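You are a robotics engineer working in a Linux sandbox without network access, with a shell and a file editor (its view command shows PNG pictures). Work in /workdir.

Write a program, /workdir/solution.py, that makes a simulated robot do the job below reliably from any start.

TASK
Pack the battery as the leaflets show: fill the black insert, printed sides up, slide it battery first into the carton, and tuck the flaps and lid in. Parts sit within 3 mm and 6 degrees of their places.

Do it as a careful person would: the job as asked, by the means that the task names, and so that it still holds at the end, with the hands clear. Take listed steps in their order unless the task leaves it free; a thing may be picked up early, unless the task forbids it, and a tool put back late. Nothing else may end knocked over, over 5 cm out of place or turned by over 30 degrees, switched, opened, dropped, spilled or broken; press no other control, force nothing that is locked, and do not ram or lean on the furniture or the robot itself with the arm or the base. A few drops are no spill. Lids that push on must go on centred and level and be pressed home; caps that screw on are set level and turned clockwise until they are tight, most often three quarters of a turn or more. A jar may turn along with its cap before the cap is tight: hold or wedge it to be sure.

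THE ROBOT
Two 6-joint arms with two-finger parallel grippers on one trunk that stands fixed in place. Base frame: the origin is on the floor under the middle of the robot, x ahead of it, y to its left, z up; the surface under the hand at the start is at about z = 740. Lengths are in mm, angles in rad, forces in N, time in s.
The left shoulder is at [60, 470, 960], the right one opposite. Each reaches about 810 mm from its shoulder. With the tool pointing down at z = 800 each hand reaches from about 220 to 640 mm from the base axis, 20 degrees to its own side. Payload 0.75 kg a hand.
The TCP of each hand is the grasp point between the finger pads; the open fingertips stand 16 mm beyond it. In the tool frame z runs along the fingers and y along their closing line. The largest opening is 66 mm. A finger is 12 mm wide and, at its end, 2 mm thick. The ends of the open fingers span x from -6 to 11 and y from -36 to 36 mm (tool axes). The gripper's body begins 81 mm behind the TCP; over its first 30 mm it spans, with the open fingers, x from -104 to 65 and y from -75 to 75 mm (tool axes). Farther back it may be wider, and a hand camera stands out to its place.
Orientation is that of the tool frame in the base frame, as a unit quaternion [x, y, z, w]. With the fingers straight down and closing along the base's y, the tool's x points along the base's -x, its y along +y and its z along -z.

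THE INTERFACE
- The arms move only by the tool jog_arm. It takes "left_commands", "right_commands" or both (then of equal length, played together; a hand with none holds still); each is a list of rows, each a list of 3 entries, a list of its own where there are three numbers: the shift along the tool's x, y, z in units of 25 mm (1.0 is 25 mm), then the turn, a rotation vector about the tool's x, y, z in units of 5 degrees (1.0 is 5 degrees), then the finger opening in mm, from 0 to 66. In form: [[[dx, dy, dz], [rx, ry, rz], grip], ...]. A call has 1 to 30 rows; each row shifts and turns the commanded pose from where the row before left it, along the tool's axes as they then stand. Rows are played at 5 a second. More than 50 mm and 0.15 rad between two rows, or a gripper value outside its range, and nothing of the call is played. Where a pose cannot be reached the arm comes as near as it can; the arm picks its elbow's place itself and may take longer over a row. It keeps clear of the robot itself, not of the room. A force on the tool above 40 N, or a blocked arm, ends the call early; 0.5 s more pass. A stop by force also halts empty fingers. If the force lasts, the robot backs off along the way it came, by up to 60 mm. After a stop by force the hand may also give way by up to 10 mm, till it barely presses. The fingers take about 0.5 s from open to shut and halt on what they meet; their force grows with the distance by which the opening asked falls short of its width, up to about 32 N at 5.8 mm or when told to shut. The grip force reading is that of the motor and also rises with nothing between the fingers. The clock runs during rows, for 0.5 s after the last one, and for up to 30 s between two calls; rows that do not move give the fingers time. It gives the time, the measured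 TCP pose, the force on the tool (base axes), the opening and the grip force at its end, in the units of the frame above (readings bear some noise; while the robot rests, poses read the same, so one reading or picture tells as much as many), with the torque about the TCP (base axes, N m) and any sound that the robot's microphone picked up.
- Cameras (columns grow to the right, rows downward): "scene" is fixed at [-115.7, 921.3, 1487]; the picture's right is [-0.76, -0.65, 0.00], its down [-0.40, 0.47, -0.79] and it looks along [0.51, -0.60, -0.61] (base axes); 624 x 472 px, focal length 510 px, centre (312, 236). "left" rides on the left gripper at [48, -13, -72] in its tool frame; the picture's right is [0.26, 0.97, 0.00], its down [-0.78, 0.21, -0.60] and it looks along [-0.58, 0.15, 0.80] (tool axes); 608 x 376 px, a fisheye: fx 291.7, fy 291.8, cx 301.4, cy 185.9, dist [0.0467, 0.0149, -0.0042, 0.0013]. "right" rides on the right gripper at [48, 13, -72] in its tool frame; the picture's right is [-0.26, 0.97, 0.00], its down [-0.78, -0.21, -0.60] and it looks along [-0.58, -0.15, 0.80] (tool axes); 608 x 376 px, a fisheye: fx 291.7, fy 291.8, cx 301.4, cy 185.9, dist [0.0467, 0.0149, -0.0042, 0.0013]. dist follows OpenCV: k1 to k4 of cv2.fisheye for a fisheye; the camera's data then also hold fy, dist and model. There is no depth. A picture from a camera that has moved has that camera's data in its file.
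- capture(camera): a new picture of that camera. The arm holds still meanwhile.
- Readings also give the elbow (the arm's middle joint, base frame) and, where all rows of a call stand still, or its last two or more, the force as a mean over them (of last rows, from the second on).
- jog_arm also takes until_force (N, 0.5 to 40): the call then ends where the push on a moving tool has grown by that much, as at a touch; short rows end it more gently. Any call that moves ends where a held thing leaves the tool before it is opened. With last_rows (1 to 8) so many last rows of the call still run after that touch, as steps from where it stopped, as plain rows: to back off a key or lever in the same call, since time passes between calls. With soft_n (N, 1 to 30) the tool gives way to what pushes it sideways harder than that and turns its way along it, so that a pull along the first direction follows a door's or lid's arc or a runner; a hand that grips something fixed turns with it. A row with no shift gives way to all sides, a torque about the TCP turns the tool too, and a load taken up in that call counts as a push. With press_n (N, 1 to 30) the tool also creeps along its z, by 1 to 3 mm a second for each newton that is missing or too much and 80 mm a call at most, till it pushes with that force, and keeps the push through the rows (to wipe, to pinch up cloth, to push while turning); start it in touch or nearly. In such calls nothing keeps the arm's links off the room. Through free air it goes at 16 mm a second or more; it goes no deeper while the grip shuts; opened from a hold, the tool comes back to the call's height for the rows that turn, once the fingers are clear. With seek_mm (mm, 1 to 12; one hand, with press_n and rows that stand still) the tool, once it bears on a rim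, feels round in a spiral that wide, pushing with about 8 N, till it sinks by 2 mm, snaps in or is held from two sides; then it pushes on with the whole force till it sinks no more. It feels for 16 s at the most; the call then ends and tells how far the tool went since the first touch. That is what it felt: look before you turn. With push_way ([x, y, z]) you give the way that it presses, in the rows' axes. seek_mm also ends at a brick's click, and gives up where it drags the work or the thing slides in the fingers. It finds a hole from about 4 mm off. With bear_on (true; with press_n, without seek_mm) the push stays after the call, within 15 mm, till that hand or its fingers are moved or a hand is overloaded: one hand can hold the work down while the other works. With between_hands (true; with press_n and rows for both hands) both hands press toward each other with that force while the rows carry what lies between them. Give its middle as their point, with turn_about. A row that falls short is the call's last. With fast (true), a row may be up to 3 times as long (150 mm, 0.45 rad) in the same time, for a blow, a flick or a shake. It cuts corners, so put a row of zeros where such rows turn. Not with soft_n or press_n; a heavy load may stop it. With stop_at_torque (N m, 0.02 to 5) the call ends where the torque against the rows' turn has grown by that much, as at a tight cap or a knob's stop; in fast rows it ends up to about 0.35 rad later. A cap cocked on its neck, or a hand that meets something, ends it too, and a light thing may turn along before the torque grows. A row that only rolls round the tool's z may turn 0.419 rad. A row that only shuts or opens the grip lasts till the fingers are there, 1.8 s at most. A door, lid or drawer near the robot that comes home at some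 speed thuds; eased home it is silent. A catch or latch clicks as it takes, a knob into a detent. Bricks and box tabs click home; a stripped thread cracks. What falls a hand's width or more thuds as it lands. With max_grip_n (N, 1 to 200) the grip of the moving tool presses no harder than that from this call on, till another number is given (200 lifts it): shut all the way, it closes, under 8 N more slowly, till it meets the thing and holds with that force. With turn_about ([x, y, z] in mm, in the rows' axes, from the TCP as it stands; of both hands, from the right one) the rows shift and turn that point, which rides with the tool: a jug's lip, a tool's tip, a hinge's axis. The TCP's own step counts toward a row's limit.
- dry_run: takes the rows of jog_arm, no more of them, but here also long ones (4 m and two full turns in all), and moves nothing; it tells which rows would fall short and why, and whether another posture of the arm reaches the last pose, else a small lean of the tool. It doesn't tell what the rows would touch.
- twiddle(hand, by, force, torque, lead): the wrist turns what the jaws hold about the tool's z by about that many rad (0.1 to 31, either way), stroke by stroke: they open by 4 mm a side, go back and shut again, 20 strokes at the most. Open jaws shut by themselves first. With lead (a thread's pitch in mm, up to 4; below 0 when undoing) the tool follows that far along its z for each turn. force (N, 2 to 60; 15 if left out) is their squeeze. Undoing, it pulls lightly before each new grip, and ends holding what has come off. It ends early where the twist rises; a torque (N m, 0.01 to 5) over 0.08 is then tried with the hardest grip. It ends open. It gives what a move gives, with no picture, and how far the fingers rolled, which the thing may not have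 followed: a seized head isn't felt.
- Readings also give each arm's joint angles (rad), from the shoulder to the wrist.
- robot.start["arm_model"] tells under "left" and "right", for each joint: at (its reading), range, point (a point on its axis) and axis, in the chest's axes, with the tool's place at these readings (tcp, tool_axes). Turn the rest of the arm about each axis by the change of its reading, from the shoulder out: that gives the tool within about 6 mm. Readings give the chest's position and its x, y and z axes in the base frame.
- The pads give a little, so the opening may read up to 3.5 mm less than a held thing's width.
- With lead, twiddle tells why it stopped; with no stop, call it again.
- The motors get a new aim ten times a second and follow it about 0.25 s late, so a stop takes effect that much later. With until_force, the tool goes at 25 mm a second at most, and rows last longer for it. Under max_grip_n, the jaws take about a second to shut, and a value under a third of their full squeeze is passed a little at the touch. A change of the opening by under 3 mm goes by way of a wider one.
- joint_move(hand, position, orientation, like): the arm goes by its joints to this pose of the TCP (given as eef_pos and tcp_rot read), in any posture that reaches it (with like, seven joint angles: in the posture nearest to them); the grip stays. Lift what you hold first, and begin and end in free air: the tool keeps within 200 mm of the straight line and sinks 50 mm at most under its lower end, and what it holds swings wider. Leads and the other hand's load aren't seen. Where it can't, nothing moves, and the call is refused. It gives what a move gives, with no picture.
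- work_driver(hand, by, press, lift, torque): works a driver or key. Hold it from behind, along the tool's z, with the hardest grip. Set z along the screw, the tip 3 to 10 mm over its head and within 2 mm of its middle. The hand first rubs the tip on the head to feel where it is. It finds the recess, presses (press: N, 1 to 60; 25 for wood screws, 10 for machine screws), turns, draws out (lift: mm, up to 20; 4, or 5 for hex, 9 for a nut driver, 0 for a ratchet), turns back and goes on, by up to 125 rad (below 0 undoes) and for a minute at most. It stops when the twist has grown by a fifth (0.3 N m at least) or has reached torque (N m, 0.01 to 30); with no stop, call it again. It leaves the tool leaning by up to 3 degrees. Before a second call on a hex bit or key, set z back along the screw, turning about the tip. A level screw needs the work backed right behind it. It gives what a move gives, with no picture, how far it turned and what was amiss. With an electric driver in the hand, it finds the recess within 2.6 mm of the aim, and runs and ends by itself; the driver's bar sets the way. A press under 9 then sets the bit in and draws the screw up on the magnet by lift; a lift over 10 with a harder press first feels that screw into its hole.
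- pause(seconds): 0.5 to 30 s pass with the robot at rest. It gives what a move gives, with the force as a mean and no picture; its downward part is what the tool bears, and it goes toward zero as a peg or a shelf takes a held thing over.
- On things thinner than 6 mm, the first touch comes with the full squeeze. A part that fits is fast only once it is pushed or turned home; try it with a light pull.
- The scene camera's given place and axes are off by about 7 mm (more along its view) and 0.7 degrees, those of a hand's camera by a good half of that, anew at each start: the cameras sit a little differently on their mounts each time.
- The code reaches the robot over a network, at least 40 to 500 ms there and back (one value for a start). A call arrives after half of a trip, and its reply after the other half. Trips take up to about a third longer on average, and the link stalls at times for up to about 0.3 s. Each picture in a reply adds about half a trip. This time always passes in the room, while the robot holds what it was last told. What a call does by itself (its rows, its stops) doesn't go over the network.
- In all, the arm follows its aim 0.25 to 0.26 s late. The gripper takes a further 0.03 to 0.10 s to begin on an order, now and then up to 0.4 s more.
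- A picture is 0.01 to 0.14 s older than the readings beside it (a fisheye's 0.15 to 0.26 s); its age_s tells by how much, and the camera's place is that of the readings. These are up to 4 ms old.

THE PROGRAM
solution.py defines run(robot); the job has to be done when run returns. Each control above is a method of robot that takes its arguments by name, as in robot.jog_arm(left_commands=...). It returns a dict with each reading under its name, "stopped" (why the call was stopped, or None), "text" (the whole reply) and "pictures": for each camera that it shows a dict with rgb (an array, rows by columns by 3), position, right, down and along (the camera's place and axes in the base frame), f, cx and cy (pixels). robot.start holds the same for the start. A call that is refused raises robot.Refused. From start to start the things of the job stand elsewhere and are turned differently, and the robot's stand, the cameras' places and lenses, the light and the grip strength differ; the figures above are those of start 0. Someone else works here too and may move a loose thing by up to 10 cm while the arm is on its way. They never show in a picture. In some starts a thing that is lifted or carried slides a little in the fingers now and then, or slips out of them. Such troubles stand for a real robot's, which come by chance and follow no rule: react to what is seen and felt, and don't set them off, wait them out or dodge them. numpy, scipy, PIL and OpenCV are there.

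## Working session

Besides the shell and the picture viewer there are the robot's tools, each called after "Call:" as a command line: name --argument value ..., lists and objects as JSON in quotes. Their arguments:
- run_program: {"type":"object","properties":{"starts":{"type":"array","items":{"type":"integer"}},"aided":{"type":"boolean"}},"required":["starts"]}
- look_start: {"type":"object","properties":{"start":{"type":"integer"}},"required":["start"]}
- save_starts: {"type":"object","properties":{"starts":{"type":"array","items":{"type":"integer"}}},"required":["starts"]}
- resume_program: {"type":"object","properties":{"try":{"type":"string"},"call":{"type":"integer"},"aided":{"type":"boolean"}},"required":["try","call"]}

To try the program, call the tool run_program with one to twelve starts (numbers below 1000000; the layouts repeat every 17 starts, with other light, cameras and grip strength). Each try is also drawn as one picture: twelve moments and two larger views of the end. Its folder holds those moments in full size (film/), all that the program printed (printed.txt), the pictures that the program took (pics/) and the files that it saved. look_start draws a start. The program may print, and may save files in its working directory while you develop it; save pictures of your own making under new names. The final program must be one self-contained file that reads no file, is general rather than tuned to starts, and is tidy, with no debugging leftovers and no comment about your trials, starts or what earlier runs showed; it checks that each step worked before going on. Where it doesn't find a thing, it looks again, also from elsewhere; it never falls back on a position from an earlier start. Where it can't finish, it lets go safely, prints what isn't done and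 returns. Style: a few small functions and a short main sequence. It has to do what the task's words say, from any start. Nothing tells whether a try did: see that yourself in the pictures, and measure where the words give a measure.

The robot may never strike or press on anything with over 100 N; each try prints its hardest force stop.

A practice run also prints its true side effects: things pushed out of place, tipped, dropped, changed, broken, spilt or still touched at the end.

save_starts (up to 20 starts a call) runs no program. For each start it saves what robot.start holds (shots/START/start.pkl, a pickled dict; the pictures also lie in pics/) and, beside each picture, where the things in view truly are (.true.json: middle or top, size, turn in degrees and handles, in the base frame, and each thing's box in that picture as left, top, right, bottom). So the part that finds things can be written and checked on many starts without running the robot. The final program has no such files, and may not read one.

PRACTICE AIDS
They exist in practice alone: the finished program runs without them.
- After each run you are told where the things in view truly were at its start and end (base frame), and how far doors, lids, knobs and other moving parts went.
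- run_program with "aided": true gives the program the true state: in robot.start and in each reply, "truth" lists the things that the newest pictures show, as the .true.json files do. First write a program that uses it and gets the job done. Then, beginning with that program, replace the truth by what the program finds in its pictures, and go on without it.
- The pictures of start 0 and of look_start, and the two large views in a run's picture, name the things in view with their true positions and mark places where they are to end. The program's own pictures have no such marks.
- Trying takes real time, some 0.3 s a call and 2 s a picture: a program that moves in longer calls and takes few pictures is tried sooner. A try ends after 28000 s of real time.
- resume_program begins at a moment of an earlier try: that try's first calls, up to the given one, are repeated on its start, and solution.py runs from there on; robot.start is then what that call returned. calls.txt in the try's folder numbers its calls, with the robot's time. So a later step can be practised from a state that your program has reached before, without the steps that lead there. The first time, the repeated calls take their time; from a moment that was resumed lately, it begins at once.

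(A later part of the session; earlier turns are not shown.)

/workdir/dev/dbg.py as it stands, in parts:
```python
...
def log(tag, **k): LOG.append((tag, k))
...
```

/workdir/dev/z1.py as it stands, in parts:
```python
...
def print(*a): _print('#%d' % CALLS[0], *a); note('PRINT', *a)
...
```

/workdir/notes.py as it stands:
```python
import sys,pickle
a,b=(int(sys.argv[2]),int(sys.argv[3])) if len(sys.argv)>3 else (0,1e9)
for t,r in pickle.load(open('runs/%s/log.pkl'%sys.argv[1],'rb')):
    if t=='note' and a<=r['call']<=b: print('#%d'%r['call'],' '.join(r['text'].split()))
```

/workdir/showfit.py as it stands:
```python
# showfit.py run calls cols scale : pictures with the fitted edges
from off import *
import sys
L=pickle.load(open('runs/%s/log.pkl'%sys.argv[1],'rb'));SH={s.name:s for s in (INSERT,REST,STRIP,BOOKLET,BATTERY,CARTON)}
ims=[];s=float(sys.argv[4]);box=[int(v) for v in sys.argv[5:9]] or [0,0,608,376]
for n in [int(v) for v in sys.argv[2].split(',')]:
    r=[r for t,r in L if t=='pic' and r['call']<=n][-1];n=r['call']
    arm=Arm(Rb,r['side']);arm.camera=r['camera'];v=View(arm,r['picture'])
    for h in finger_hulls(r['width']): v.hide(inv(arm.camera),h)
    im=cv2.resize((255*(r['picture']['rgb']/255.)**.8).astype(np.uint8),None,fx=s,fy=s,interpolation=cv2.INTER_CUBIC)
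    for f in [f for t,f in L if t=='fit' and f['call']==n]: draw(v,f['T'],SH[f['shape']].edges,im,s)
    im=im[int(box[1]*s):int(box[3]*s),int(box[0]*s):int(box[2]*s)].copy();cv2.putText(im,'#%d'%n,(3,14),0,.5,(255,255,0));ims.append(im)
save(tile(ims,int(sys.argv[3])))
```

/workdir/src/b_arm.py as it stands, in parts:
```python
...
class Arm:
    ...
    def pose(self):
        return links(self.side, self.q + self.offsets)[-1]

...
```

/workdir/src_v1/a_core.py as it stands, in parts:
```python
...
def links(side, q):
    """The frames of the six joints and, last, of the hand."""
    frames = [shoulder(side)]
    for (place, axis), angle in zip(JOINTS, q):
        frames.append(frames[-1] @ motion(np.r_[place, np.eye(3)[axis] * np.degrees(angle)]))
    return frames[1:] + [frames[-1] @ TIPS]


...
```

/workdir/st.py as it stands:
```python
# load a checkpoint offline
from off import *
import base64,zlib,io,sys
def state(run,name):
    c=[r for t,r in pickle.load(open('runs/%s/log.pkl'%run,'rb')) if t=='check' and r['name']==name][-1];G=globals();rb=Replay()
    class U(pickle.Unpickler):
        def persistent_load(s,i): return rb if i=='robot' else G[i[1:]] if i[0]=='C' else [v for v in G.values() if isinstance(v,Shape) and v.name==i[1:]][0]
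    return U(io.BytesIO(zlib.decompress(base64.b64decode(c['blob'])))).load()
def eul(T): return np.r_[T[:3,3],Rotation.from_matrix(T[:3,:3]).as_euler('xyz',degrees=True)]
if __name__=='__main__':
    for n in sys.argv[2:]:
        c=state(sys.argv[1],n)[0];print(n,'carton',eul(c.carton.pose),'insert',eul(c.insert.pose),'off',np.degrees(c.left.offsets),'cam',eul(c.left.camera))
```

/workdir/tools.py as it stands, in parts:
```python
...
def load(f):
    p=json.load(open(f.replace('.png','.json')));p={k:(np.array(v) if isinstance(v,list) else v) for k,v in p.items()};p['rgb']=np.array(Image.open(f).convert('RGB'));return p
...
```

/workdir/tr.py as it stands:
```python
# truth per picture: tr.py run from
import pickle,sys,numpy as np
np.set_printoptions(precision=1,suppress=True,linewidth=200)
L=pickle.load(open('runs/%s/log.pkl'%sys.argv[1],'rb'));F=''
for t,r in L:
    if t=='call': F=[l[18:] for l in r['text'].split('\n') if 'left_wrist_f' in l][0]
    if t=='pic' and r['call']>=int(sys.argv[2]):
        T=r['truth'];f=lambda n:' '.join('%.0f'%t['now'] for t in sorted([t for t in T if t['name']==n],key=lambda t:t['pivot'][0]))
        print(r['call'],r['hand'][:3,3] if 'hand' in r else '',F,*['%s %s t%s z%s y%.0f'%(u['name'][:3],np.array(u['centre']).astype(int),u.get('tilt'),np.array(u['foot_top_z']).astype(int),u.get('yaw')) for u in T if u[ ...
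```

```bash
cd /workdir; python3 notes.py 030_start3 10 19 | cut -c1-130; echo; python3 notes.py 030_start2 150 165 | cut -c1-150; echo;  python3 notes.py 030_start4 60 107 | grep -v "parts rest\|carton"| cut -c1-150; echo; python3 notes.py 030_start5 125 205 | grep -v "track\|hold\|fingers"| cut -c1-150; python3 tr.py 030_start5 160 | sed 's/poc.*y-\?180//'
```

```text
#10 track l insert True 0.94 131/136 [-0.17 0.05 -0.14 -0.03 -0.03 0.11]
#10 track l parts rest True 1.00 128/128 [-0.06 -0.16 -0.13 0.02 0.01 -0.01]
#10 track l strip pack True 1.00 146/146 [-0. -0. 0.2 0. -0.01 -0.03]
#10 track l strip pack True 1.00 146/146 [-0. 0.03 0.19 0. -0.01 0.01]
#11 track l insert True 0.95 132/136 [-0.22 -0.11 -0.15 -0.02 -0.03 0.05]
#11 track l parts rest True 1.00 128/128 [-0.11 -0.09 -0.13 0.02 0.01 -0. ]
#11 track l strip pack True 1.00 146/146 [-0. 0. 0.19 0.01 -0.01 -0.01]
#11 track l strip pack True 1.00 146/146 [-0.01 -0.01 0.18 0.01 -0.01 0. ]
#12 track l insert True 0.95 132/136 [-0.14 -0.09 -0.13 -0.03 -0.03 0.06]
#12 track l parts rest True 1.00 128/128 [-0.07 -0.1 -0.2 0.02 0.02 -0.01]
#12 track l booklet True 1.00 164/164 [ 0. -0. -0.61 0. 0.06 -0.01]
#12 track l booklet True 1.00 164/164 [ 0.14 0. -0.42 0. 0.04 -0.01]
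#13 track l insert True 0.95 132/136 [-0.15 -0.07 -0.15 -0.02 -0.03 0.04]
#13 track l parts rest True 1.00 128/128 [ 0.03 -0.06 -0.09 0.02 0.01 0. ]
#13 track l battery True 1.00 208/208 [-0. 0. 0.04 -0.01 -0.04 -0.01]
#13 track l battery True 1.00 208/208 [ 0.01 0. 0.04 -0.01 -0.04 0. ]
#18 track r insert False 0.66 152/194 [ 10.15 16.32 -11.03 0.74 -2.96 1.93]
#18 track r insert False 0.68 166/194 [12.36 15.66 -6.17 0.03 -2.75 1.93]
#18 PRINT Trying again: the insert is not where it was
#19 track l carton True 0.91 110/116 [ 3.39 -0.14 -1.18 -0.09 -0.15 0.21]
#19 track l parts rest False 0.49 32/32 [ 0.57 0.76 0. -0. 0. 0.08]

#160 settle 13 [-0.48 -0.16 2.06] [ 0.17 -0.11 -0.04]
#161 fingers (41.0,) w 41.2 [-0.51 2.55 -0.78] F 0.1
#163 fingers (66,) w 65.8 [-0.71 0.21 0.39] F 0.1
#164 track l insert True 0.95 117/121 [0.15 0.53 0.5 0.13 0.06 0.22]
#164 misfit battery [-0.48 -1.12 0. -0.74 0.02 -0.28] 74/95
#164 PRINT Trying again: the battery does not lie in its pocket

#60 fingers (66,) w 65.9 [-0.15 -0.22 0.04] F 0.0
#61 track l insert True 1.00 227/227 [-0.53 5.01 0.06 0.05 -0.03 -0.67]
#61 misfit strip pack [ 0.09 -0.32 -0. 0.57 0.26 -1.19] 146/146
#64 track l strip pack True 1.00 146/146 [-1.03 2.34 1.39 0.1 -0.11 -0.1 ]
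#66 track l strip pack True 1.00 146/146 [ 0.59 0.13 -0.16 -0.03 -0.01 -0.18]
#73 settle 6 [0.09 0.48 0.76] [ 0.21 0.29 -0.29]
#74 fingers (20, 10) w 25.3 [ 0.44 -0.5 0.49] F 9.0
#76 hold strip pack w 25.3 1.00 127/127 [-0.64 -0.06 -0.17 -0.19 -0.53 -0.17] vs grip [-0.63 -0.06 -1.42 -0.42 -0.74 0.16]
#77 PRINT jog_arm stopped in row 11 (left hand): the held thing left the tool; the commanded []
#77 PRINT Trying again: the arm was stopped: stopped in row 11 (left hand): the held thing left the tool; the commanded pose is now the measured one
#80 fingers (24.7,) w 24.5 [ 0.67 -0.83 -0.15] F 0.1
#82 fingers (66,) w 66.1 [-0.68 0.83 0.13] F 0.0
#84 fingers (66,) w 66.1 [0. 0. 0.] F 0.2
#88 track l insert True 0.90 244/260 [ 1.78 -1.26 2.97 -0.15 -0.33 0.57]
#88 track l strip pack True 0.90 133/146 [-0.21 -0.73 -2.32 -1.81 -0.59 0.1 ]
#88 track l strip pack True 0.90 133/146 [-0.11 -0.35 -1.17 -1.6 -0.25 0.08]
#91 track l strip pack True 0.98 145/146 [ 1.39 0.24 2.83 -0.93 -5.99 1.77]
#93 track l strip pack True 0.98 145/146 [ 0.06 -0.43 -0.13 0.24 -2.51 0.07]
#103 settle 9 [ 0.69 -0.06 2.64] [-0.34 0.35 0.07]
#104 fingers (20, 10) w 20.4 [ 1.16 -1.25 0.8 ] F 0.1
#106 hold strip pack w 20.4 0.98 145/146 [ 0.06 -0.43 -0.13 0.24 -2.51 0.07] vs grip [-1.78 0. -3.29 -0. -0.03 -0.06]
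#106 PRINT Trying again: the strip pack has slipped from the fingers

#126 settle 11 [ 0.06 -0.17 0.19] [-0.14 0.12 -0.01]
#130 misfit battery [ 0.99 0.97 0. -1.38 -2.15 -0.26] 76/95
#139 settle 0 [-0.02 -0.01 0.19] [ 0.1 -0.04 0.15]
#149 settle 0 [-0.37 0.03 0.46] [-0.03 0.06 0.11]
#150 slide 9 1 [-0.25 1.34 -0.71 0.16 -0.13 -0.02]
#151 slide 45 1 [-0.53 -1.85 0.11 -0.2 0.04 0.04]
#152 slide 88 1 [-0.37 -0.55 -0.21 -0.19 0.16 0.26]
#163 jog_arm ['heard: thud']
#168 jog_arm ['heard: thud']
#177 jog_arm ['heard: thud']
#180 band (np.float64(-13.0), np.float64(-3.0))
#180 PRINT Trying again: the lid is not tucked in
#191 band (np.float64(-19.0), np.float64(-8.75))
#191 PRINT Trying again: the lid is not tucked in
#199 jog_arm ['heard: thud, thud']
#202 band (np.float64(-5.75), np.float64(-0.5))
#202 PRINT The battery is packed.
161 [492.  317.4 803.7] [1.2, -1.2, -2.5]  f 105 105 l 100 t 80
166 [346.5 321.5 802.5] [0.3, 1.0, -3.7]  f 105 43 l 100 t 80
171 [420.2 298.5 809.1] [1.3, -1.5, -0.1]  f 43 44 l 100 t 80
173 [419.5 306.7 818.5] [0.7, 0.3, -0.9]  f 43 44 l 100 t 80
180 [420.4 290.  808.9] [-1.2, 1.2, -1.0]  f 32 32 l 78 t -24
184 [421.2 299.7 817.5] [0.6, -0.7, -0.2]  f 32 32 l 78 t -24
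191 [419.9 298.5 809.8] [-3.1, 1.8, -1.2]  f 36 36 l 82 t -24
195 [419.9 305.4 818.6] [2.8, -2.9, -1.7]  f 36 36 l 82 t -24
202 [420.6 297.6 811.1] [0.3, 1.1, 0.2]  f 6 6 l 12 t -7
```

```bash
cd /workdir; cat > hp.py <<'E'
# hand path in the mouth frame: hp.py run from to [finger offset]
from st import *
run=sys.argv[1];L=pickle.load(open('runs/%s/log.pkl'%run,'rb'));off=float(sys.argv[4]) if len(sys.argv)>4 else 0
np.set_printoptions(precision=1)
for t,r in L:
    if t=='pic': p=r
    if t=='fit' and r['shape']=='carton' and r['ok']: M=p['hand']@p['camera']@r['T']@pose(0,99,0,yaw=180);o=p['offsets']
    if t=='follow' and int(sys.argv[2])<=r['call']<=int(sys.argv[3]):
        f=lambda q:(inv(M)@links(r['side'],q+o)[-1]@pose(0,-off,0))[:3,3]
        print(r['call'],r['n'],'target',f(r['path'][-1]),'reached',f(r['q']))
E
python3 hp.py 030_start5 174 200 20; python3 showfit.py 030_start5 173,180,184,191,195,202 3 .7
```

```text
174 8 target [  0.1 -40.2  -7.9] reached [ -1.8 -40.2  -7.6]
175 19 target [ 0.  -9.1 10.9] reached [-1.5 -9.   9.9]
176 14 target [  0.1 -27.2  -5. ] reached [  0.9 -27.9  -4.4]
177 18 target [0.  6.9 9.7] reached [-1.4 -2.4 13.7]
178 8 target [ -0.1 -21.9  35. ] reached [ -0.5 -21.8  35.3]
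179 26 target [-20.3 -32.3  38.1] reached [-20.8 -32.8  38.2]
181 8 target [-20.  -32.8  79.6] reached [-18.7 -32.6  80.2]
183 27 target [  0.5 -39.9  35.1] reached [  0.7 -38.9  34.9]
185 8 target [  0.1 -39.4  -8.3] reached [ -0.5 -39.6  -9.3]
186 20 target [ 0.1 -8.6 11. ] reached [ -2.8 -30.3  13.4]
187 12 target [  0.1 -26.4  -5.2] reached [ -1.2 -31.1  -6.5]
188 20 target [ 0.1  7.4 10.1] reached [ -3.7 -30.   15.1]
189 8 target [  0.  -21.8  34.8] reached [ -1.3 -27.2  34.5]
190 26 target [-19.7 -32.5  38.3] reached [-20.4 -32.6  38.8]
192 8 target [-20.1 -29.   79.2] reached [-19.5 -28.7  79.5]
194 27 target [ -0.2 -39.8  35. ] reached [ -1.2 -40.5  35.4]
196 8 target [ -0.  -39.9  -8. ] reached [ -1.2 -39.6  -7.5]
197 19 target [ 0.  -8.8 10.9] reached [-1.9 -9.2 11.6]
198 14 target [  0.  -26.9  -5.1] reached [ -0.2 -26.7  -3.9]
199 18 target [0.1 7.2 9.9] reached [-1.4  2.6 10.9]
200 9 target [ -0.1 -21.8  35. ] reached [ -1.2 -22.4  35.2]
```

```bash
cd /workdir; ls; wc -l src/*.py; cat src/a_core.py src/b_arm.py
```

```text
bench.py
build.py
dev
ed.py
fake.py
fit_fing.py
fit_fing2.py
fit_ins.py
fit_ins0.py
fit_sag.py
hp.py
kinerr.py
mf.py
mont.py
noise.py
notes.py
off.py
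pics
rect0.py
runs
shots
show.py
showfit.py
solution.py
src
src_v1
st.py
start0
summ.py
t1.py
t10.py
t11.py
t12.py
t13.py
t14.py
t15.py
t16.py
t17.py
t18.py
t19.py
t2.py
t3.py
t4.py
t5.py
t6.py
t7.py
t8.py
t9.py
tools.py
tr.py
v
  108 src/a_core.py
  109 src/b_arm.py
   94 src/c_shapes.py
  207 src/d_vision.py
   50 src/e_grips.py
  199 src/f_cell.py
  193 src/g_job.py
   36 src/h_main.py
  996 total
"""Packs a phone battery: fills the insert, slides it into the carton and shuts the carton.

Poses are 4x4 matrices in mm; their angles are in degrees, the joints' in rad. A hand's frame
lies midway between its fingertips, with z up along the fingers, y along their closing line
and the camera on the -x side. A thing's frame lies in the middle of its underside.
"""
import itertools

import cv2
import numpy as np
from numpy.linalg import inv, norm
from scipy.signal import fftconvolve
from scipy.spatial.transform import Rotation


class Trouble(Exception):
    """A step that could not be done."""


# ---------------------------------------------------------------- poses

def pose(x=0, y=0, z=0, roll=0, pitch=0, yaw=0):
    T = np.eye(4)
    T[:3, :3] = Rotation.from_euler("xyz", [roll, pitch, yaw], degrees=True).as_matrix()
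    T[:3, 3] = x, y, z
    return T


def motion(twist):
    """The pose of a shift and a rotation vector."""
    T = np.eye(4)
    T[:3, :3] = Rotation.from_rotvec(twist[3:], degrees=True).as_matrix()
    T[:3, 3] = twist[:3]
    return T


def between(A, B):
    """The shift and rotation vector that lead from pose A to pose B, in A's axes."""
    T = inv(A) @ B
    return np.r_[T[:3, 3], Rotation.from_matrix(T[:3, :3]).as_rotvec(degrees=True)]


def apply(T, points):
    return np.asarray(points, float) @ T[:3, :3].T + T[:3, 3]


def heading(T):
    return np.degrees(np.arctan2(T[1, 0], T[0, 0]))


def up(T, height):
    return pose(z=height) @ T


# ---------------------------------------------------------------- the arms' geometry

SIDE = {"left": 1, "right": -1}
UPPER_ARM, FOREARM = np.array([59.55, 0, 300]), 300
JOINTS = [((0, 0, 0), 2), ((0, 0, 0), 1), (UPPER_ARM, 1), ((FOREARM, 0, 0), 0), ((0, 0, 0), 1), ((0, 0, 0), 0)]
LOWEST, HIGHEST = np.array([[-2.9, -1.7, -1.15, -2.9, .12, -3], [2.9, 1.18, 1.48, 2.9, 2.16, 3]])
TIPS = pose(215.8, 0, -3.1, pitch=-90)      # the hand's frame, from the wrist
TCP = pose(3.1, 0, 16, pitch=180)           # the robot's tool frame, from the hand's


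def shoulder(side):
    return pose(60, 470 * SIDE[side], 960)


def links(side, q):
    """The frames of the six joints and, last, of the hand."""
    frames = [shoulder(side)]
    for (place, axis), angle in zip(JOINTS, q):
        frames.append(frames[-1] @ motion(np.r_[place, np.eye(3)[axis] * np.degrees(angle)]))
    return frames[1:] + [frames[-1] @ TIPS]


def joints(side, hand):
    """The joint angles of a hand pose; beyond reach the arm is stretched toward it."""
    wrist = inv(shoulder(side)) @ hand @ inv(TIPS)
    x, y, z = wrist[:3, 3]
    waist, out, span, upper = np.arctan2(y, x), np.hypot(x, y), norm([x, y, z]), norm(UPPER_ARM)
    rise = np.arctan2(z, out) + np.arccos(min((upper**2 + span**2 - FOREARM**2) / (2 * upper * span), 1))
    lift = np.arctan2(UPPER_ARM[2], UPPER_ARM[0]) - rise
    droop = -np.arctan2(z - upper * np.sin(rise), out - upper * np.cos(rise))
    M = Rotation.from_euler("ZY", [waist, droop]).as_matrix().T @ wrist[:3, :3]
    return np.array([waist, lift, droop - lift, np.arctan2(M[1, 0], -M[2, 0]),
                     np.arccos(np.clip(M[0, 0], -1, 1)), np.arctan2(M[0, 1], M[0, 2])])


def jacobian(side, q, frame):
    """How a frame that rides on the hand moves, in its own axes, for each joint."""
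    columns = []
    for link, (_, axis) in zip(links(side, q), JOINTS):
        seen = inv(frame) @ link
        columns.append(np.r_[np.cross(seen[:3, 3], seen[:3, axis]), np.degrees(seen[:3, axis])])
    return np.array(columns).T


def sag_and_friction(side, q):
    """How far each joint's aim must lead it to bear the arm's weight, and to get it moving."""
    frames = links(side, q)
    lever = np.array([[np.cross(link[:3, axis], frames[k][:3, 3] - link[:3, 3])[2] for k in (2, 3, 6)]
                      for link, (_, axis) in zip(frames, JOINTS)])
    weight = np.array([[0, 0, 0], [.014, .027, .011], [0, .008, .0245], [0, 0, .022], [0, 0, .022], [0, 0, 0]])
    sag = (lever * weight).sum(1)
    return sag / 1000, np.array([4.5, 1.6 + .53 * abs(sag[1]), 5.8, .5, .5, 3.5]) / 1000


# ---------------------------------------------------------------- moving

class Arm:
    """One arm. Its joints read off by `offsets`, which the pictures correct as the job goes on."""

    def __init__(self, robot, side):
        self.robot, self.side, s = robot, side, SIDE[side]
        self.offsets = np.zeros(6)
        self.trim = np.zeros((2, 6))
        self.camera = TCP @ pose(48, -12.8 * s, -71.8)
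        self.camera[:3, :3] = TCP[:3, :3] @ Rotation.from_matrix(np.transpose(
            [[.2562 * s, .9666, 0], [-.7755, .2056 * s, -.5968], [-.577, .1527 * s, .8024]])).as_matrix()
        self.camera_doubt = np.diag([3, 3, 4, .25, .25, .25]) ** 2
        self.grip, self.load, self.travel, self.calibrated = 66, None, 0, side == "left"
        self.read(robot.start)
        self.aim = self.q

    def read(self, reply):
        s = SIDE[self.side]
        angles = np.array(reply[self.side + "_joint angles"])[[0, 1, 3, 4, 5, 6]]
        self.q = angles * [-s, 1, 1, -s, 1, -s] - [0, 0, np.pi / 2, 0, 0, 0]
        self.width = reply[self.side + "_gripper_width"]

    def correct(self, change):
        self.offsets = self.offsets + change

    @property
    def pose(self):
        return links(self.side, self.q + self.offsets)[-1]

    def solve(self, target):
        return joints(self.side, target) - self.offsets

    def slack(self, *targets):
        """How far the joints stay from their ends at these poses; below zero one is out of reach."""
        q = np.array([self.solve(target) for target in targets])
        return np.minimum(q - LOWEST, HIGHEST - q).min()

    def jump(self, target):
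        """Go through free air by the joints; this also sets the robot's aim to a known pose."""
        self.aim = self.solve(target)
        tool = links(self.side, self.aim)[-1] @ TCP
        self.travel += norm(between(self.pose, target)[:3])
        self.read(self.robot.joint_move(hand=self.side, position=tool[:3, 3].tolist(),
                                        orientation=Rotation.from_matrix(tool[:3, :3]).as_quat().tolist()))

    def send(self, aims, **options):
        """Play joint aims as rows, with more rows where a step is too long."""
        tools = [links(self.side, self.aim)[-1] @ TCP]
        for aim in aims:
            size = norm(between(tools[-1], links(self.side, aim)[-1] @ TCP) / [40, 40, 40, 7.5, 7.5, 7.5])
            tools += [links(self.side, q)[-1] @ TCP for q in np.linspace(self.aim, aim, 2 + int(size))[1:]]
            self.aim = aim
        steps = [between(a, b) for a, b in zip(tools, tools[1:])]
        rows = [[(step[:3] / 25).tolist(), (step[3:] / 5).tolist(), self.grip] for step in steps]
        for chunk in np.array_split(np.arange(len(rows)), 1 + (len(rows) - 1) // 30):
            reply = self.robot.jog_arm(**{self.side + "_commands": [rows[i] for i in chunk]}, **options)
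            self.read(reply)
            if reply["stopped"] or "out of reach" in reply["text"]:
                self.aim = self.q
                raise Trouble("the arm was stopped: %s" % (reply["stopped"] or "out of reach"))

    def follow(self, path, free=True):
        """Go through joint readings, each joint led by its sag and friction, and end at ease."""
        aims, at, way = [], self.q, np.zeros(6)
        for q in path:
            way = np.where(abs(q - at) > 6e-4, np.sign(q - at), way)
            at = np.where(abs(q - at) > 6e-4, q, at)
            sag, friction = sag_and_friction(self.side, q)
            aims.append(q + sag + self.trim[0] + way * (friction + self.trim[1]))
        self.send(aims + 2 * aims[-1:] + [q + sag + self.trim[0]])
        miss = np.clip(path[-1] - self.q, -.01, .01) * free
        self.trim = np.clip(self.trim + [.2 * miss * abs(way), .04 * miss * way], [[-.005], [-.002]], [[.005], [.002]])

    def move(self, *targets, step=25, free=True):
        """Move the fingertips in straight lines, by about `step` mm a row."""
        if self.slack(*targets) < -.02:
            raise Trouble("a place is out of the arm's reach")
        path, start = [self.q], self.pose
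        for target in targets:
            first, last = path[-1] + self.offsets, joints(self.side, target)
            length = max(norm(between(start, target)[:3]), 220 * abs(last - first).max())
            for share in .5 - .5 * np.cos(np.linspace(0, np.pi, 2 + int(1.4 * length / step))[1:]):
                hand = links(self.side, first + share * (last - first))[-1]
                hand[:3, 3] = start[:3, 3] + share * (target - start)[:3, 3]
                path.append(self.solve(hand).clip(LOWEST, HIGHEST))
            start, self.travel = target, self.travel + length
        self.follow(path[1:], free)

    def settle(self, target, within=.3):
        """Bring the fingertips to a place: to its height with the whole arm, the rest of the way with the wrist."""
        for _ in range(8):
            if (abs(target - self.pose)[:3, 3] < [2, 2, .6]).all() and norm(between(target, self.pose)[3:]) < .8:
                break
            self.follow([self.solve(target)])
        if norm((target - self.pose)[:3, 3]) > 5:
            raise Trouble("the hand has met something")
        for _ in range(5):
            miss = (target - self.pose)[:2, 3]
            if abs(miss).max() < within:
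                break
            sway = (self.pose[:3, :3] @ jacobian(self.side, self.q, self.pose)[:3])[:2, 3:5]
            self.send([self.aim + np.r_[0, 0, 0, np.linalg.solve(sway, miss), 0]])

    def fingers(self, opening, force=200, rows=3):
        self.grip = float(np.clip(opening, 0, 66))
        self.send([self.aim] * rows, max_grip_n=force)
```

```bash
cd /workdir; cat src/c_shapes.py src/d_vision.py
```

```text
# ---------------------------------------------------------------- what the things look like

RED, GREEN, BLUE, MAT_HUE = np.eye(4)               # the layers of a picture in which edges are sought
GREENER, YELLOWER, BRIGHTER = (GREEN - RED / 2 - BLUE / 2) / 45, (RED - BLUE) / 50, (RED + GREEN + BLUE) / 150
MAT, PLATE, WHITE, BLACK = (60, 135, 75), (185, 188, 188), (225, 225, 225), (35, 35, 38)


def edge(a, b, contrast, facing=(0, 0, 1), gap=3):
    """Points along an edge. To its right, the colour grows along `contrast`; it shows toward `facing`."""
    a, b = np.array(a, float), np.array(b, float)
    count = max(2, int(norm(b - a) / gap))
    return np.array([np.r_[a + share * (b - a), (b - a) / norm(b - a), contrast, facing]
                     for share in (np.arange(count) + .5) / count])


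def frame(box, z, contrast, side=0, lean=1, corner=1, gap=3):
    """The four edges of a level rectangle; they show from outside (side 1), inside (-1) or above (0)."""
    x0, x1, y0, y1 = box
    corners = np.array([[x0, y0, z], [x1, y0, z], [x1, y1, z], [x0, y1, z]], float)
    edges = []
    for a, b in zip(corners, np.roll(corners, -1, 0)):
        along = (b - a) / norm(b - a)
        facing = side * np.cross(along, [0, 0, 1]) + [0, 0, lean]
        edges.append(edge(a + corner * along, b - corner * along, contrast, facing, gap))
    return np.vstack(edges)


def outline(box, height, contrast, corner=1, gap=3):
    """A block's silhouette: its far upper and its near lower edges."""
    return np.vstack([frame(box, height, contrast, -1, 0, corner, gap), frame(box, 0, contrast, 1, 0, corner, gap)])


def within(points, box):
    return ((points[..., :2] > box[::2]) & (points[..., :2] < box[1::2])).all(-1)


class Shape:
    """A kind of thing: its size, its outline, the marks on its top, and a rough drawing to search for."""

    def __init__(self, name, size, border, marks, drawing, dark=False):
        self.name, self.size, self.drawing = name, np.array(size), drawing
        self.marks, self.edges = np.vstack(marks or border), np.vstack(border + marks)
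        self.on_black = self.marks if dark else self.edges
        self.corners = np.array(list(itertools.product((-.5, .5), (-.5, .5), (0, 1)))) * size


BOOKLET_POCKET, BATTERY_POCKET, SLOT = (20.6, 79.4, -37.7, 37.7), (-84.4, 4, -20.1, 20.1), (-53.6, -26.8, -40.8, 40.8)
RIMS = np.vstack([frame(box, 14, 3 * BRIGHTER, -1, -.2) for box in (BOOKLET_POCKET, BATTERY_POCKET, SLOT)])
BODY = -93.5, 93.5, -50, 50
INSERT = Shape("insert", (187, 100, 14), [frame(BODY, 14, MAT_HUE + BRIGHTER / 3, corner=8)],
               [RIMS[~within(RIMS, BATTERY_POCKET) & ~within(RIMS, SLOT)]],
               [((-118, 118, -74, 74), MAT), ((-96, 96, -53, 53), (60, 60, 62))])
REST = Shape("parts rest", (290, 110, 4), [frame((-145, 145, -55, 55), 4, -BRIGHTER, corner=3, gap=6)], [],
             [((-175, 175, -85, 85), MAT), ((-145, 145, -55, 55), PLATE)])
BARS = [(-21.3, 10.7, -9.9, -2.6), (-21.3, 10.7, 2.6, 9.9)]
STRIP = Shape("strip pack", (48, 26, 2), [outline((-23.8, 23.8, -12.9, 12.9), 2, GREENER, gap=2)],
              [edge((12.7, -12, 2), (12.7, 12, 2), BRIGHTER / 2, gap=2)] + [frame(bar, 2, -BRIGHTER / 2, gap=2) for bar in BARS],
              [((-24, 24, -13, 13), (90, 50, 160)), ((12.7, 24, -13, 13), (225, 165, 205))] + [(bar, WHITE) for bar in BARS])
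TITLE = (-19.1, 18.6, 22.8, 31.3)
BOOKLET = Shape("booklet", (56, 72, 3), [frame((-28, 28, -36, 36), 3, -2 * BRIGHTER, gap=2)], [frame(TITLE, 3, BRIGHTER, gap=2)],
                [((-28, 28, -36, 36), WHITE), (TITLE, (100, 100, 100)), ((-23.5, 20, -28, 19), (190, 190, 190))])
RATING = -38.4, -.2, 6.3, 14.4
CELL, BOARD = outline((-42.5, 45, -18.2, 18.2), 4.6, BRIGHTER, gap=2), outline((0, 42.5, -17.8, 17.8), 3.4, BRIGHTER, gap=2)
BATTERY = Shape("battery", (86, 37, 4.6), [CELL[CELL[:, 0] < 27], BOARD[BOARD[:, 0] > 29]],
                [frame((-38.3, -19.4, 6.3, 14.5), 4.6, -BRIGHTER, gap=1.5), frame((-16.5, -.1, 6.3, 13.8), 4.6, -BRIGHTER, gap=1.5),
                 edge((-38, -15, 4.6), (-17, -15, 4.6), -2 * BRIGHTER, gap=2), edge((4, -15.2, 4.6), (19, -15.2, 4.6), -2 * BRIGHTER, gap=2),
                 frame((30, 34, -14.7, -7.7), 4.3, -BRIGHTER / 2 - YELLOWER / 2, corner=.5, gap=.7)],
                [((-49, 49, -24, 24), PLATE), ((-43, 43, -18.5, 18.5), BLACK), (RATING, (110, 130, 150)),
                 ((30.5, 43, -15, -7.5), (150, 110, 60))], dark=True)
BARCODE, BAND, TOP = (0, 48, 72, 92.2), (-54.5, 54.5, -99, -85.2), frame((-54.5, 54.5, -99, 99), 20, GREEN / 100, -1, 0, 3)
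CARTON = Shape("carton", (109, 198, 20), [TOP[TOP[:, 1] > -83]],
               [frame(BARCODE, 20, -BRIGHTER, gap=1.5), frame(BAND, 20, -.35 * YELLOWER, corner=8)],
               [((-85, 85, -125, 150), MAT), ((-58, 58, -105, 99), (65, 68, 75)), ((-52, 52, 99, 128), WHITE),
                (BAND, (200, 130, 45)), (BARCODE, (170, 170, 170))])


def finger_edges(width):
    """The edges of the fingers that stand out against the table, in the hand's frame."""
    edges = []
    for side in (1, -1):
        tip, heel, back, knuckle, root = (np.array(
            [[-4.8, 0, -.5], [4.8, 0, .3], [-4.8, 1.54, -.75], [-14.2, 21.6, 46], [24.8, 5.45, 56]])
            + [0, width / 2, 0]) * [1, side, 1]
        for a, b, first, last in ((tip, heel, .1, .9), (back, knuckle, .6, .03), (heel, root, .03, .8)):
            edges.append(edge(a + first * (b - a), a + last * (b - a), side * GREEN / 50, gap=1.6))
    return np.vstack(edges)


def finger_hulls(width):
    points = np.array([[-5, 0, -1], [5, 0, 0], [-5, 1.6, -1], [-14.2, 21.6, 46], [24.8, 5.4, 56], [-14, 5, 46],
                       [-16, 45, 41], [-21, 45, 56], [-21, 5, 56], [28, 6, 86], [3, 45, 86]]) + [0, width / 2, 0]
    return [part * [1, side, 1] for side in (1, -1) for part in (points[:6], points[3:])]


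# ---------------------------------------------------------------- seeing

class View:
    """A picture of a hand's camera, with the parts that the fingers hide."""

    def __init__(self, arm, picture):
        self.arm, self.lens = arm, picture
        self.rgb = cv2.GaussianBlur(picture["rgb"].astype(np.float32), (0, 0), .7)
        light = cv2.GaussianBlur(255 * (picture["rgb"] / 255) ** 2.2, (0, 0), .7)
        self.layers = [np.dstack([image, tones(self.rgb)[..., 1]]).astype(np.float32) for image in (self.rgb, light)]
        self.clear = np.zeros(self.rgb.shape[:2], np.uint8)
        self.clear[4:-4, 4:-4] = 1

    @property
    def pose(self):
        return self.arm.pose @ self.arm.camera

    def pixels(self, T, points):
        """Where points show that are given in a frame T, which is given in the camera's."""
        points, lens = apply(T, points), self.lens
        out = np.hypot(points[..., 0], points[..., 1]) + 1e-9
        angle = np.arctan2(out, points[..., 2])
        bent = angle * np.polyval([*lens["dist"][::-1], 1], angle**2)
        return points[..., :2] * (bent / out)[..., None] * [lens["f"], lens["fy"]] + [lens["cx"], lens["cy"]]

    def hide(self, T, corners):
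        points = np.array([a + share * (b - a) for a in corners for b in corners for share in (0, .25, .5)])
        hull = cv2.convexHull(self.pixels(T, points).astype(np.int32))
        cv2.fillConvexPoly(self.clear, hull, 0)
        cv2.polylines(self.clear, [hull], True, 0, 7)

    def sample(self, image, pixels):
        pixels = pixels.astype(np.float32)
        return cv2.remap(image, pixels[..., 0], pixels[..., 1], cv2.INTER_LINEAR)

    def colours(self, frame, points):
        """The colours at points that are given in a frame."""
        return self.sample(self.rgb, self.pixels(inv(self.pose) @ frame, points))

    def feel_edges(self, T, edges, radius):
        """Search across each edge point: gives its pixel, its normal, the way to the edge, and whether it shows."""
        points, along, contrast, facing = np.split(edges, [3, 6, 10], axis=1)
        at = self.pixels(T, points)
        normal = (self.pixels(T, points + .1 * along) - at)[:, ::-1] * [-1, 1]
        normal /= norm(normal, axis=1, keepdims=True)
        steps = np.arange(-radius - 1, radius + 1.1, .5)
        line = at[:, None] + steps[:, None] * normal[:, None]
        clear = self.sample(self.clear, line)
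        slope, fine = (np.gradient((self.sample(image, line) * contrast[:, None]).sum(2), .5, axis=1) * clear
                       for image in self.layers)
        best = (np.minimum(slope, .3 + .1 * slope) * (1 - .4 * (steps / radius)**2)).argmax(1)
        way, peak = steps[best], slope[np.arange(len(at)), best]
        for _ in range(3):
            weight = fine.clip(0)**2 * np.exp(-(steps - way[:, None])**2 / 3) + 1e-9
            way = weight @ steps / weight.sum(1)
        shows = (((inv(T)[:3, 3] - points) * facing).sum(1) > 0) & (clear[:, len(steps) // 2] > 0)
        return at, normal, np.where(peak > .06, way, 99), shows

    def descend(self, T, edges, doubt, radius, twist):
        """Fit a pose to the edges within so many pixels: gives the motion to it and how well that is known."""
        for radius in [*np.geomspace(radius, 2, 6).round(), 2]:
            at, normal, way, shows = self.feel_edges(T @ motion(twist), edges, radius)
            slopes = np.array([((self.pixels(T @ motion(twist + step), edges[:, :3]) - at) * normal).sum(1) * 100
                               for step in np.eye(6) / 100]).T
            step = np.zeros(6)
            for spread in np.geomspace(radius / 2, max(radius / 6, .6), 6):
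                weight = shows / (1 + ((way - slopes @ step) / spread)**2)**2 / max(1, spread)**2
                known = slopes.T @ (slopes * weight[:, None])
                step = np.linalg.solve(known + inv(doubt), slopes.T @ (weight * way) - inv(doubt) @ twist)
            twist = twist + step
        return twist, known

    def align(self, T, edges, doubt, reach, least, start=np.zeros(6)):
        """The best fit from a start and from `reach` mm around it: its agreement, its motion, and what it tells."""
        fits = []
        for x, y, share in ((0, 0, 1), (0, 0, .3), (1, 0, .7), (-1, 0, .7), (0, 1, .7), (0, -1, .7)):
            radius = 2 + share * reach * 290 / norm(T[:3, 3])
            twist, known = self.descend(T, edges, doubt, radius, start + [x * reach, y * reach, 0, 0, 0, 0])
            fits.append((self.agreement(T @ motion(twist), edges, least), twist, known))
            if fits[-1][0] > .93:
                break
        return max(fits, key=lambda fit: fit[0])

    def agreement(self, T, edges, least=1):
        """The share of the edge points in view, so many at the least, that the picture bears out along and across."""
        *_, way, shows = self.feel_edges(T, edges, 2)
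        met, along = shows & (abs(way) < 1.3), abs(edges[:, 3]) > .7
        return min(met.sum() / max(shows.sum(), least), *[(met[some].sum() + 8) / (shows[some].sum() + 8) for some in (along, ~along)])

    def share(self, T, shape, margin=0):
        """How much of a thing's top, and of a margin around it, is in clear view."""
        top = (grid(3, 1 / 6) + [0, 0, 1]) * (shape.size + [2 * margin, 2 * margin, 0])
        return self.sample(self.clear, self.pixels(T, top)).mean()

    def candidates(self, shape, around, reach, count=6):
        """The poses within reach of a place at which the picture, seen from above, is most like the shape's drawing."""
        scale = max(shape.size) / 32
        half = int(max(np.hypot(box[1], box[3]) for box, _ in shape.drawing) / scale) + 2
        span, yaws = int(reach / scale), np.arange(0, 360, 6)
        pixels = self.pixels(inv(self.pose) @ pose(*around[:3, 3] + [0, 0, shape.size[2]]), grid(half + span, scale))
        image, clear = tones(self.sample(self.rgb, pixels)), self.sample(self.clear, pixels)[..., None]
        scores = np.array([likeness(image, clear, shape, apply(pose(yaw=-yaw), grid(half, scale))) for yaw in yaws])
        found = []
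        while scores.max() > .4 and len(found) < count:
            turn, row, column = np.unravel_index(scores.argmax(), scores.shape)
            found.append(pose(*around[:3, 3] + grid(span, scale)[row, column], yaw=yaws[turn]))
            scores[abs((yaws - yaws[turn] + 180) % 360 - 180) < 120, max(row - 8, 0):row + 9, max(column - 8, 0):column + 9] = 0
        return found


def grid(half, scale):
    steps = np.arange(-half, half + 1) * scale
    return np.dstack([*np.meshgrid(steps, steps), np.zeros((len(steps), len(steps)))])


def tones(rgb):
    """Brightness and two hues, of which a shadow changes only the first."""
    return np.log(np.add(rgb, 15) / 115) @ np.array([[1 / 3, -1.5, 1], [1 / 3, 3, 0], [1 / 3, -1.5, -1]])


def likeness(image, clear, shape, points):
    """The correlation of a shape's drawing with an image at each place, over the image's clear parts."""
    def total(a, b):
        return fftconvolve(a.astype(np.float32), b[::-1, ::-1].astype(np.float32), "valid", axes=(0, 1))

    def spread(squares, sums):
        return (squares - sums**2 / count).sum(2).clip(0) + .002 * count[..., 0]

    paint, inside = np.zeros(points.shape), np.zeros((*points.shape[:2], 1))
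    for box, colour in shape.drawing:
        paint[within(points, box)], inside[within(points, box)] = tones(colour), 1
    image, count = image * clear, total(clear, inside).clip(0) + 1
    seen, drawn = total(image, inside), total(clear, paint)
    shared = (total(image, paint) - seen * drawn / count).sum(2) * np.sqrt(count[..., 0] / inside.sum())
    return shared / np.sqrt(spread(total(image**2, inside), seen) * spread(total(clear, paint**2), drawn))


LEVEL = np.diag([15, 15, .5, .15, .15, 8]) ** 2     # the doubt about a thing that lies flat at a known height
ASTRAY = np.diag([15, 15, 8, 5, 5, 8]) ** 2         # and about one that fell or was moved


class Thing:
    """A thing of the job. While a hand carries it, `pose` is its pose in that hand."""

    def __init__(self, shape, place, seat=None):
        self.shape, self.pose, self.seat = shape, place, seat
        self.doubt, self.lost, self.origin = LEVEL, False, place

    def lose(self):
        self.doubt, self.lost = ASTRAY, True

    def correct(self, change):
        self.pose = self.pose @ motion(change)


class Belief:
    """A Kalman filter over the arms' joint offsets and the poses of the things that lie still."""

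    def __init__(self, arms):
        """At first the hands may be turned by some degrees from their readings, but shifted by little."""
        self.members, self.doubt = [], np.zeros((0, 0))
        for arm in arms:
            usual = shoulder(arm.side) @ pose(420, 0, -150)
            shift = jacobian(arm.side, joints(arm.side, usual), usual @ TCP)[:3]
            self.forget(arm, inv(np.eye(6) / .05**2 + shift.T @ shift / 5**2))

    def rows(self, member):
        return np.eye(len(self.doubt))[6 * self.members.index(member):][:6]

    def forget(self, member, doubt):
        if member not in self.members:
            self.members.append(member)
            self.doubt = np.pad(self.doubt, (0, 6))
        rows = self.rows(member)
        others = np.eye(len(self.doubt)) - rows.T @ rows
        self.doubt = others @ self.doubt @ others + rows.T @ doubt @ rows

    def age(self, arm):
        """The offsets hold less well the farther the arm has gone since its last picture."""
        rows = self.rows(arm)
        self.doubt += rows.T @ rows * (.0007**2 + .0001**2 * arm.travel)
        arm.travel = 0

    def link(self, arm, thing):
        """How the thing's pose, as the arm's camera sees it, hangs on the filter's state."""
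        return self.rows(thing) - jacobian(arm.side, arm.q + arm.offsets, thing.pose) @ self.rows(arm)

    def spread(self, arm, place):
        """The doubt that the arm's offsets cast on a pose that its camera sees."""
        slopes = jacobian(arm.side, arm.q + arm.offsets, place) @ self.rows(arm)
        return slopes @ self.doubt @ slopes.T

    def take_in(self, view, thing, twist, known):
        """Correct the arm and the things by a fit; a thing far from where it was expected has moved."""
        for moved in (False, True):
            link = self.link(view.arm, thing)
            noise = inv(known + 1e-4 * np.eye(6)) + np.diag([.1, .1, .15, .08, .08, .05])**2
            weight = inv(link @ self.doubt @ link.T + noise)
            if moved or twist @ weight @ twist < 25:
                break
            self.forget(thing, thing.doubt)
        gain = self.doubt @ link.T @ weight
        self.doubt = self.doubt - gain @ link @ self.doubt
        for member, change in zip(self.members, (gain @ twist).reshape(-1, 6)):
            member.correct(change)
```

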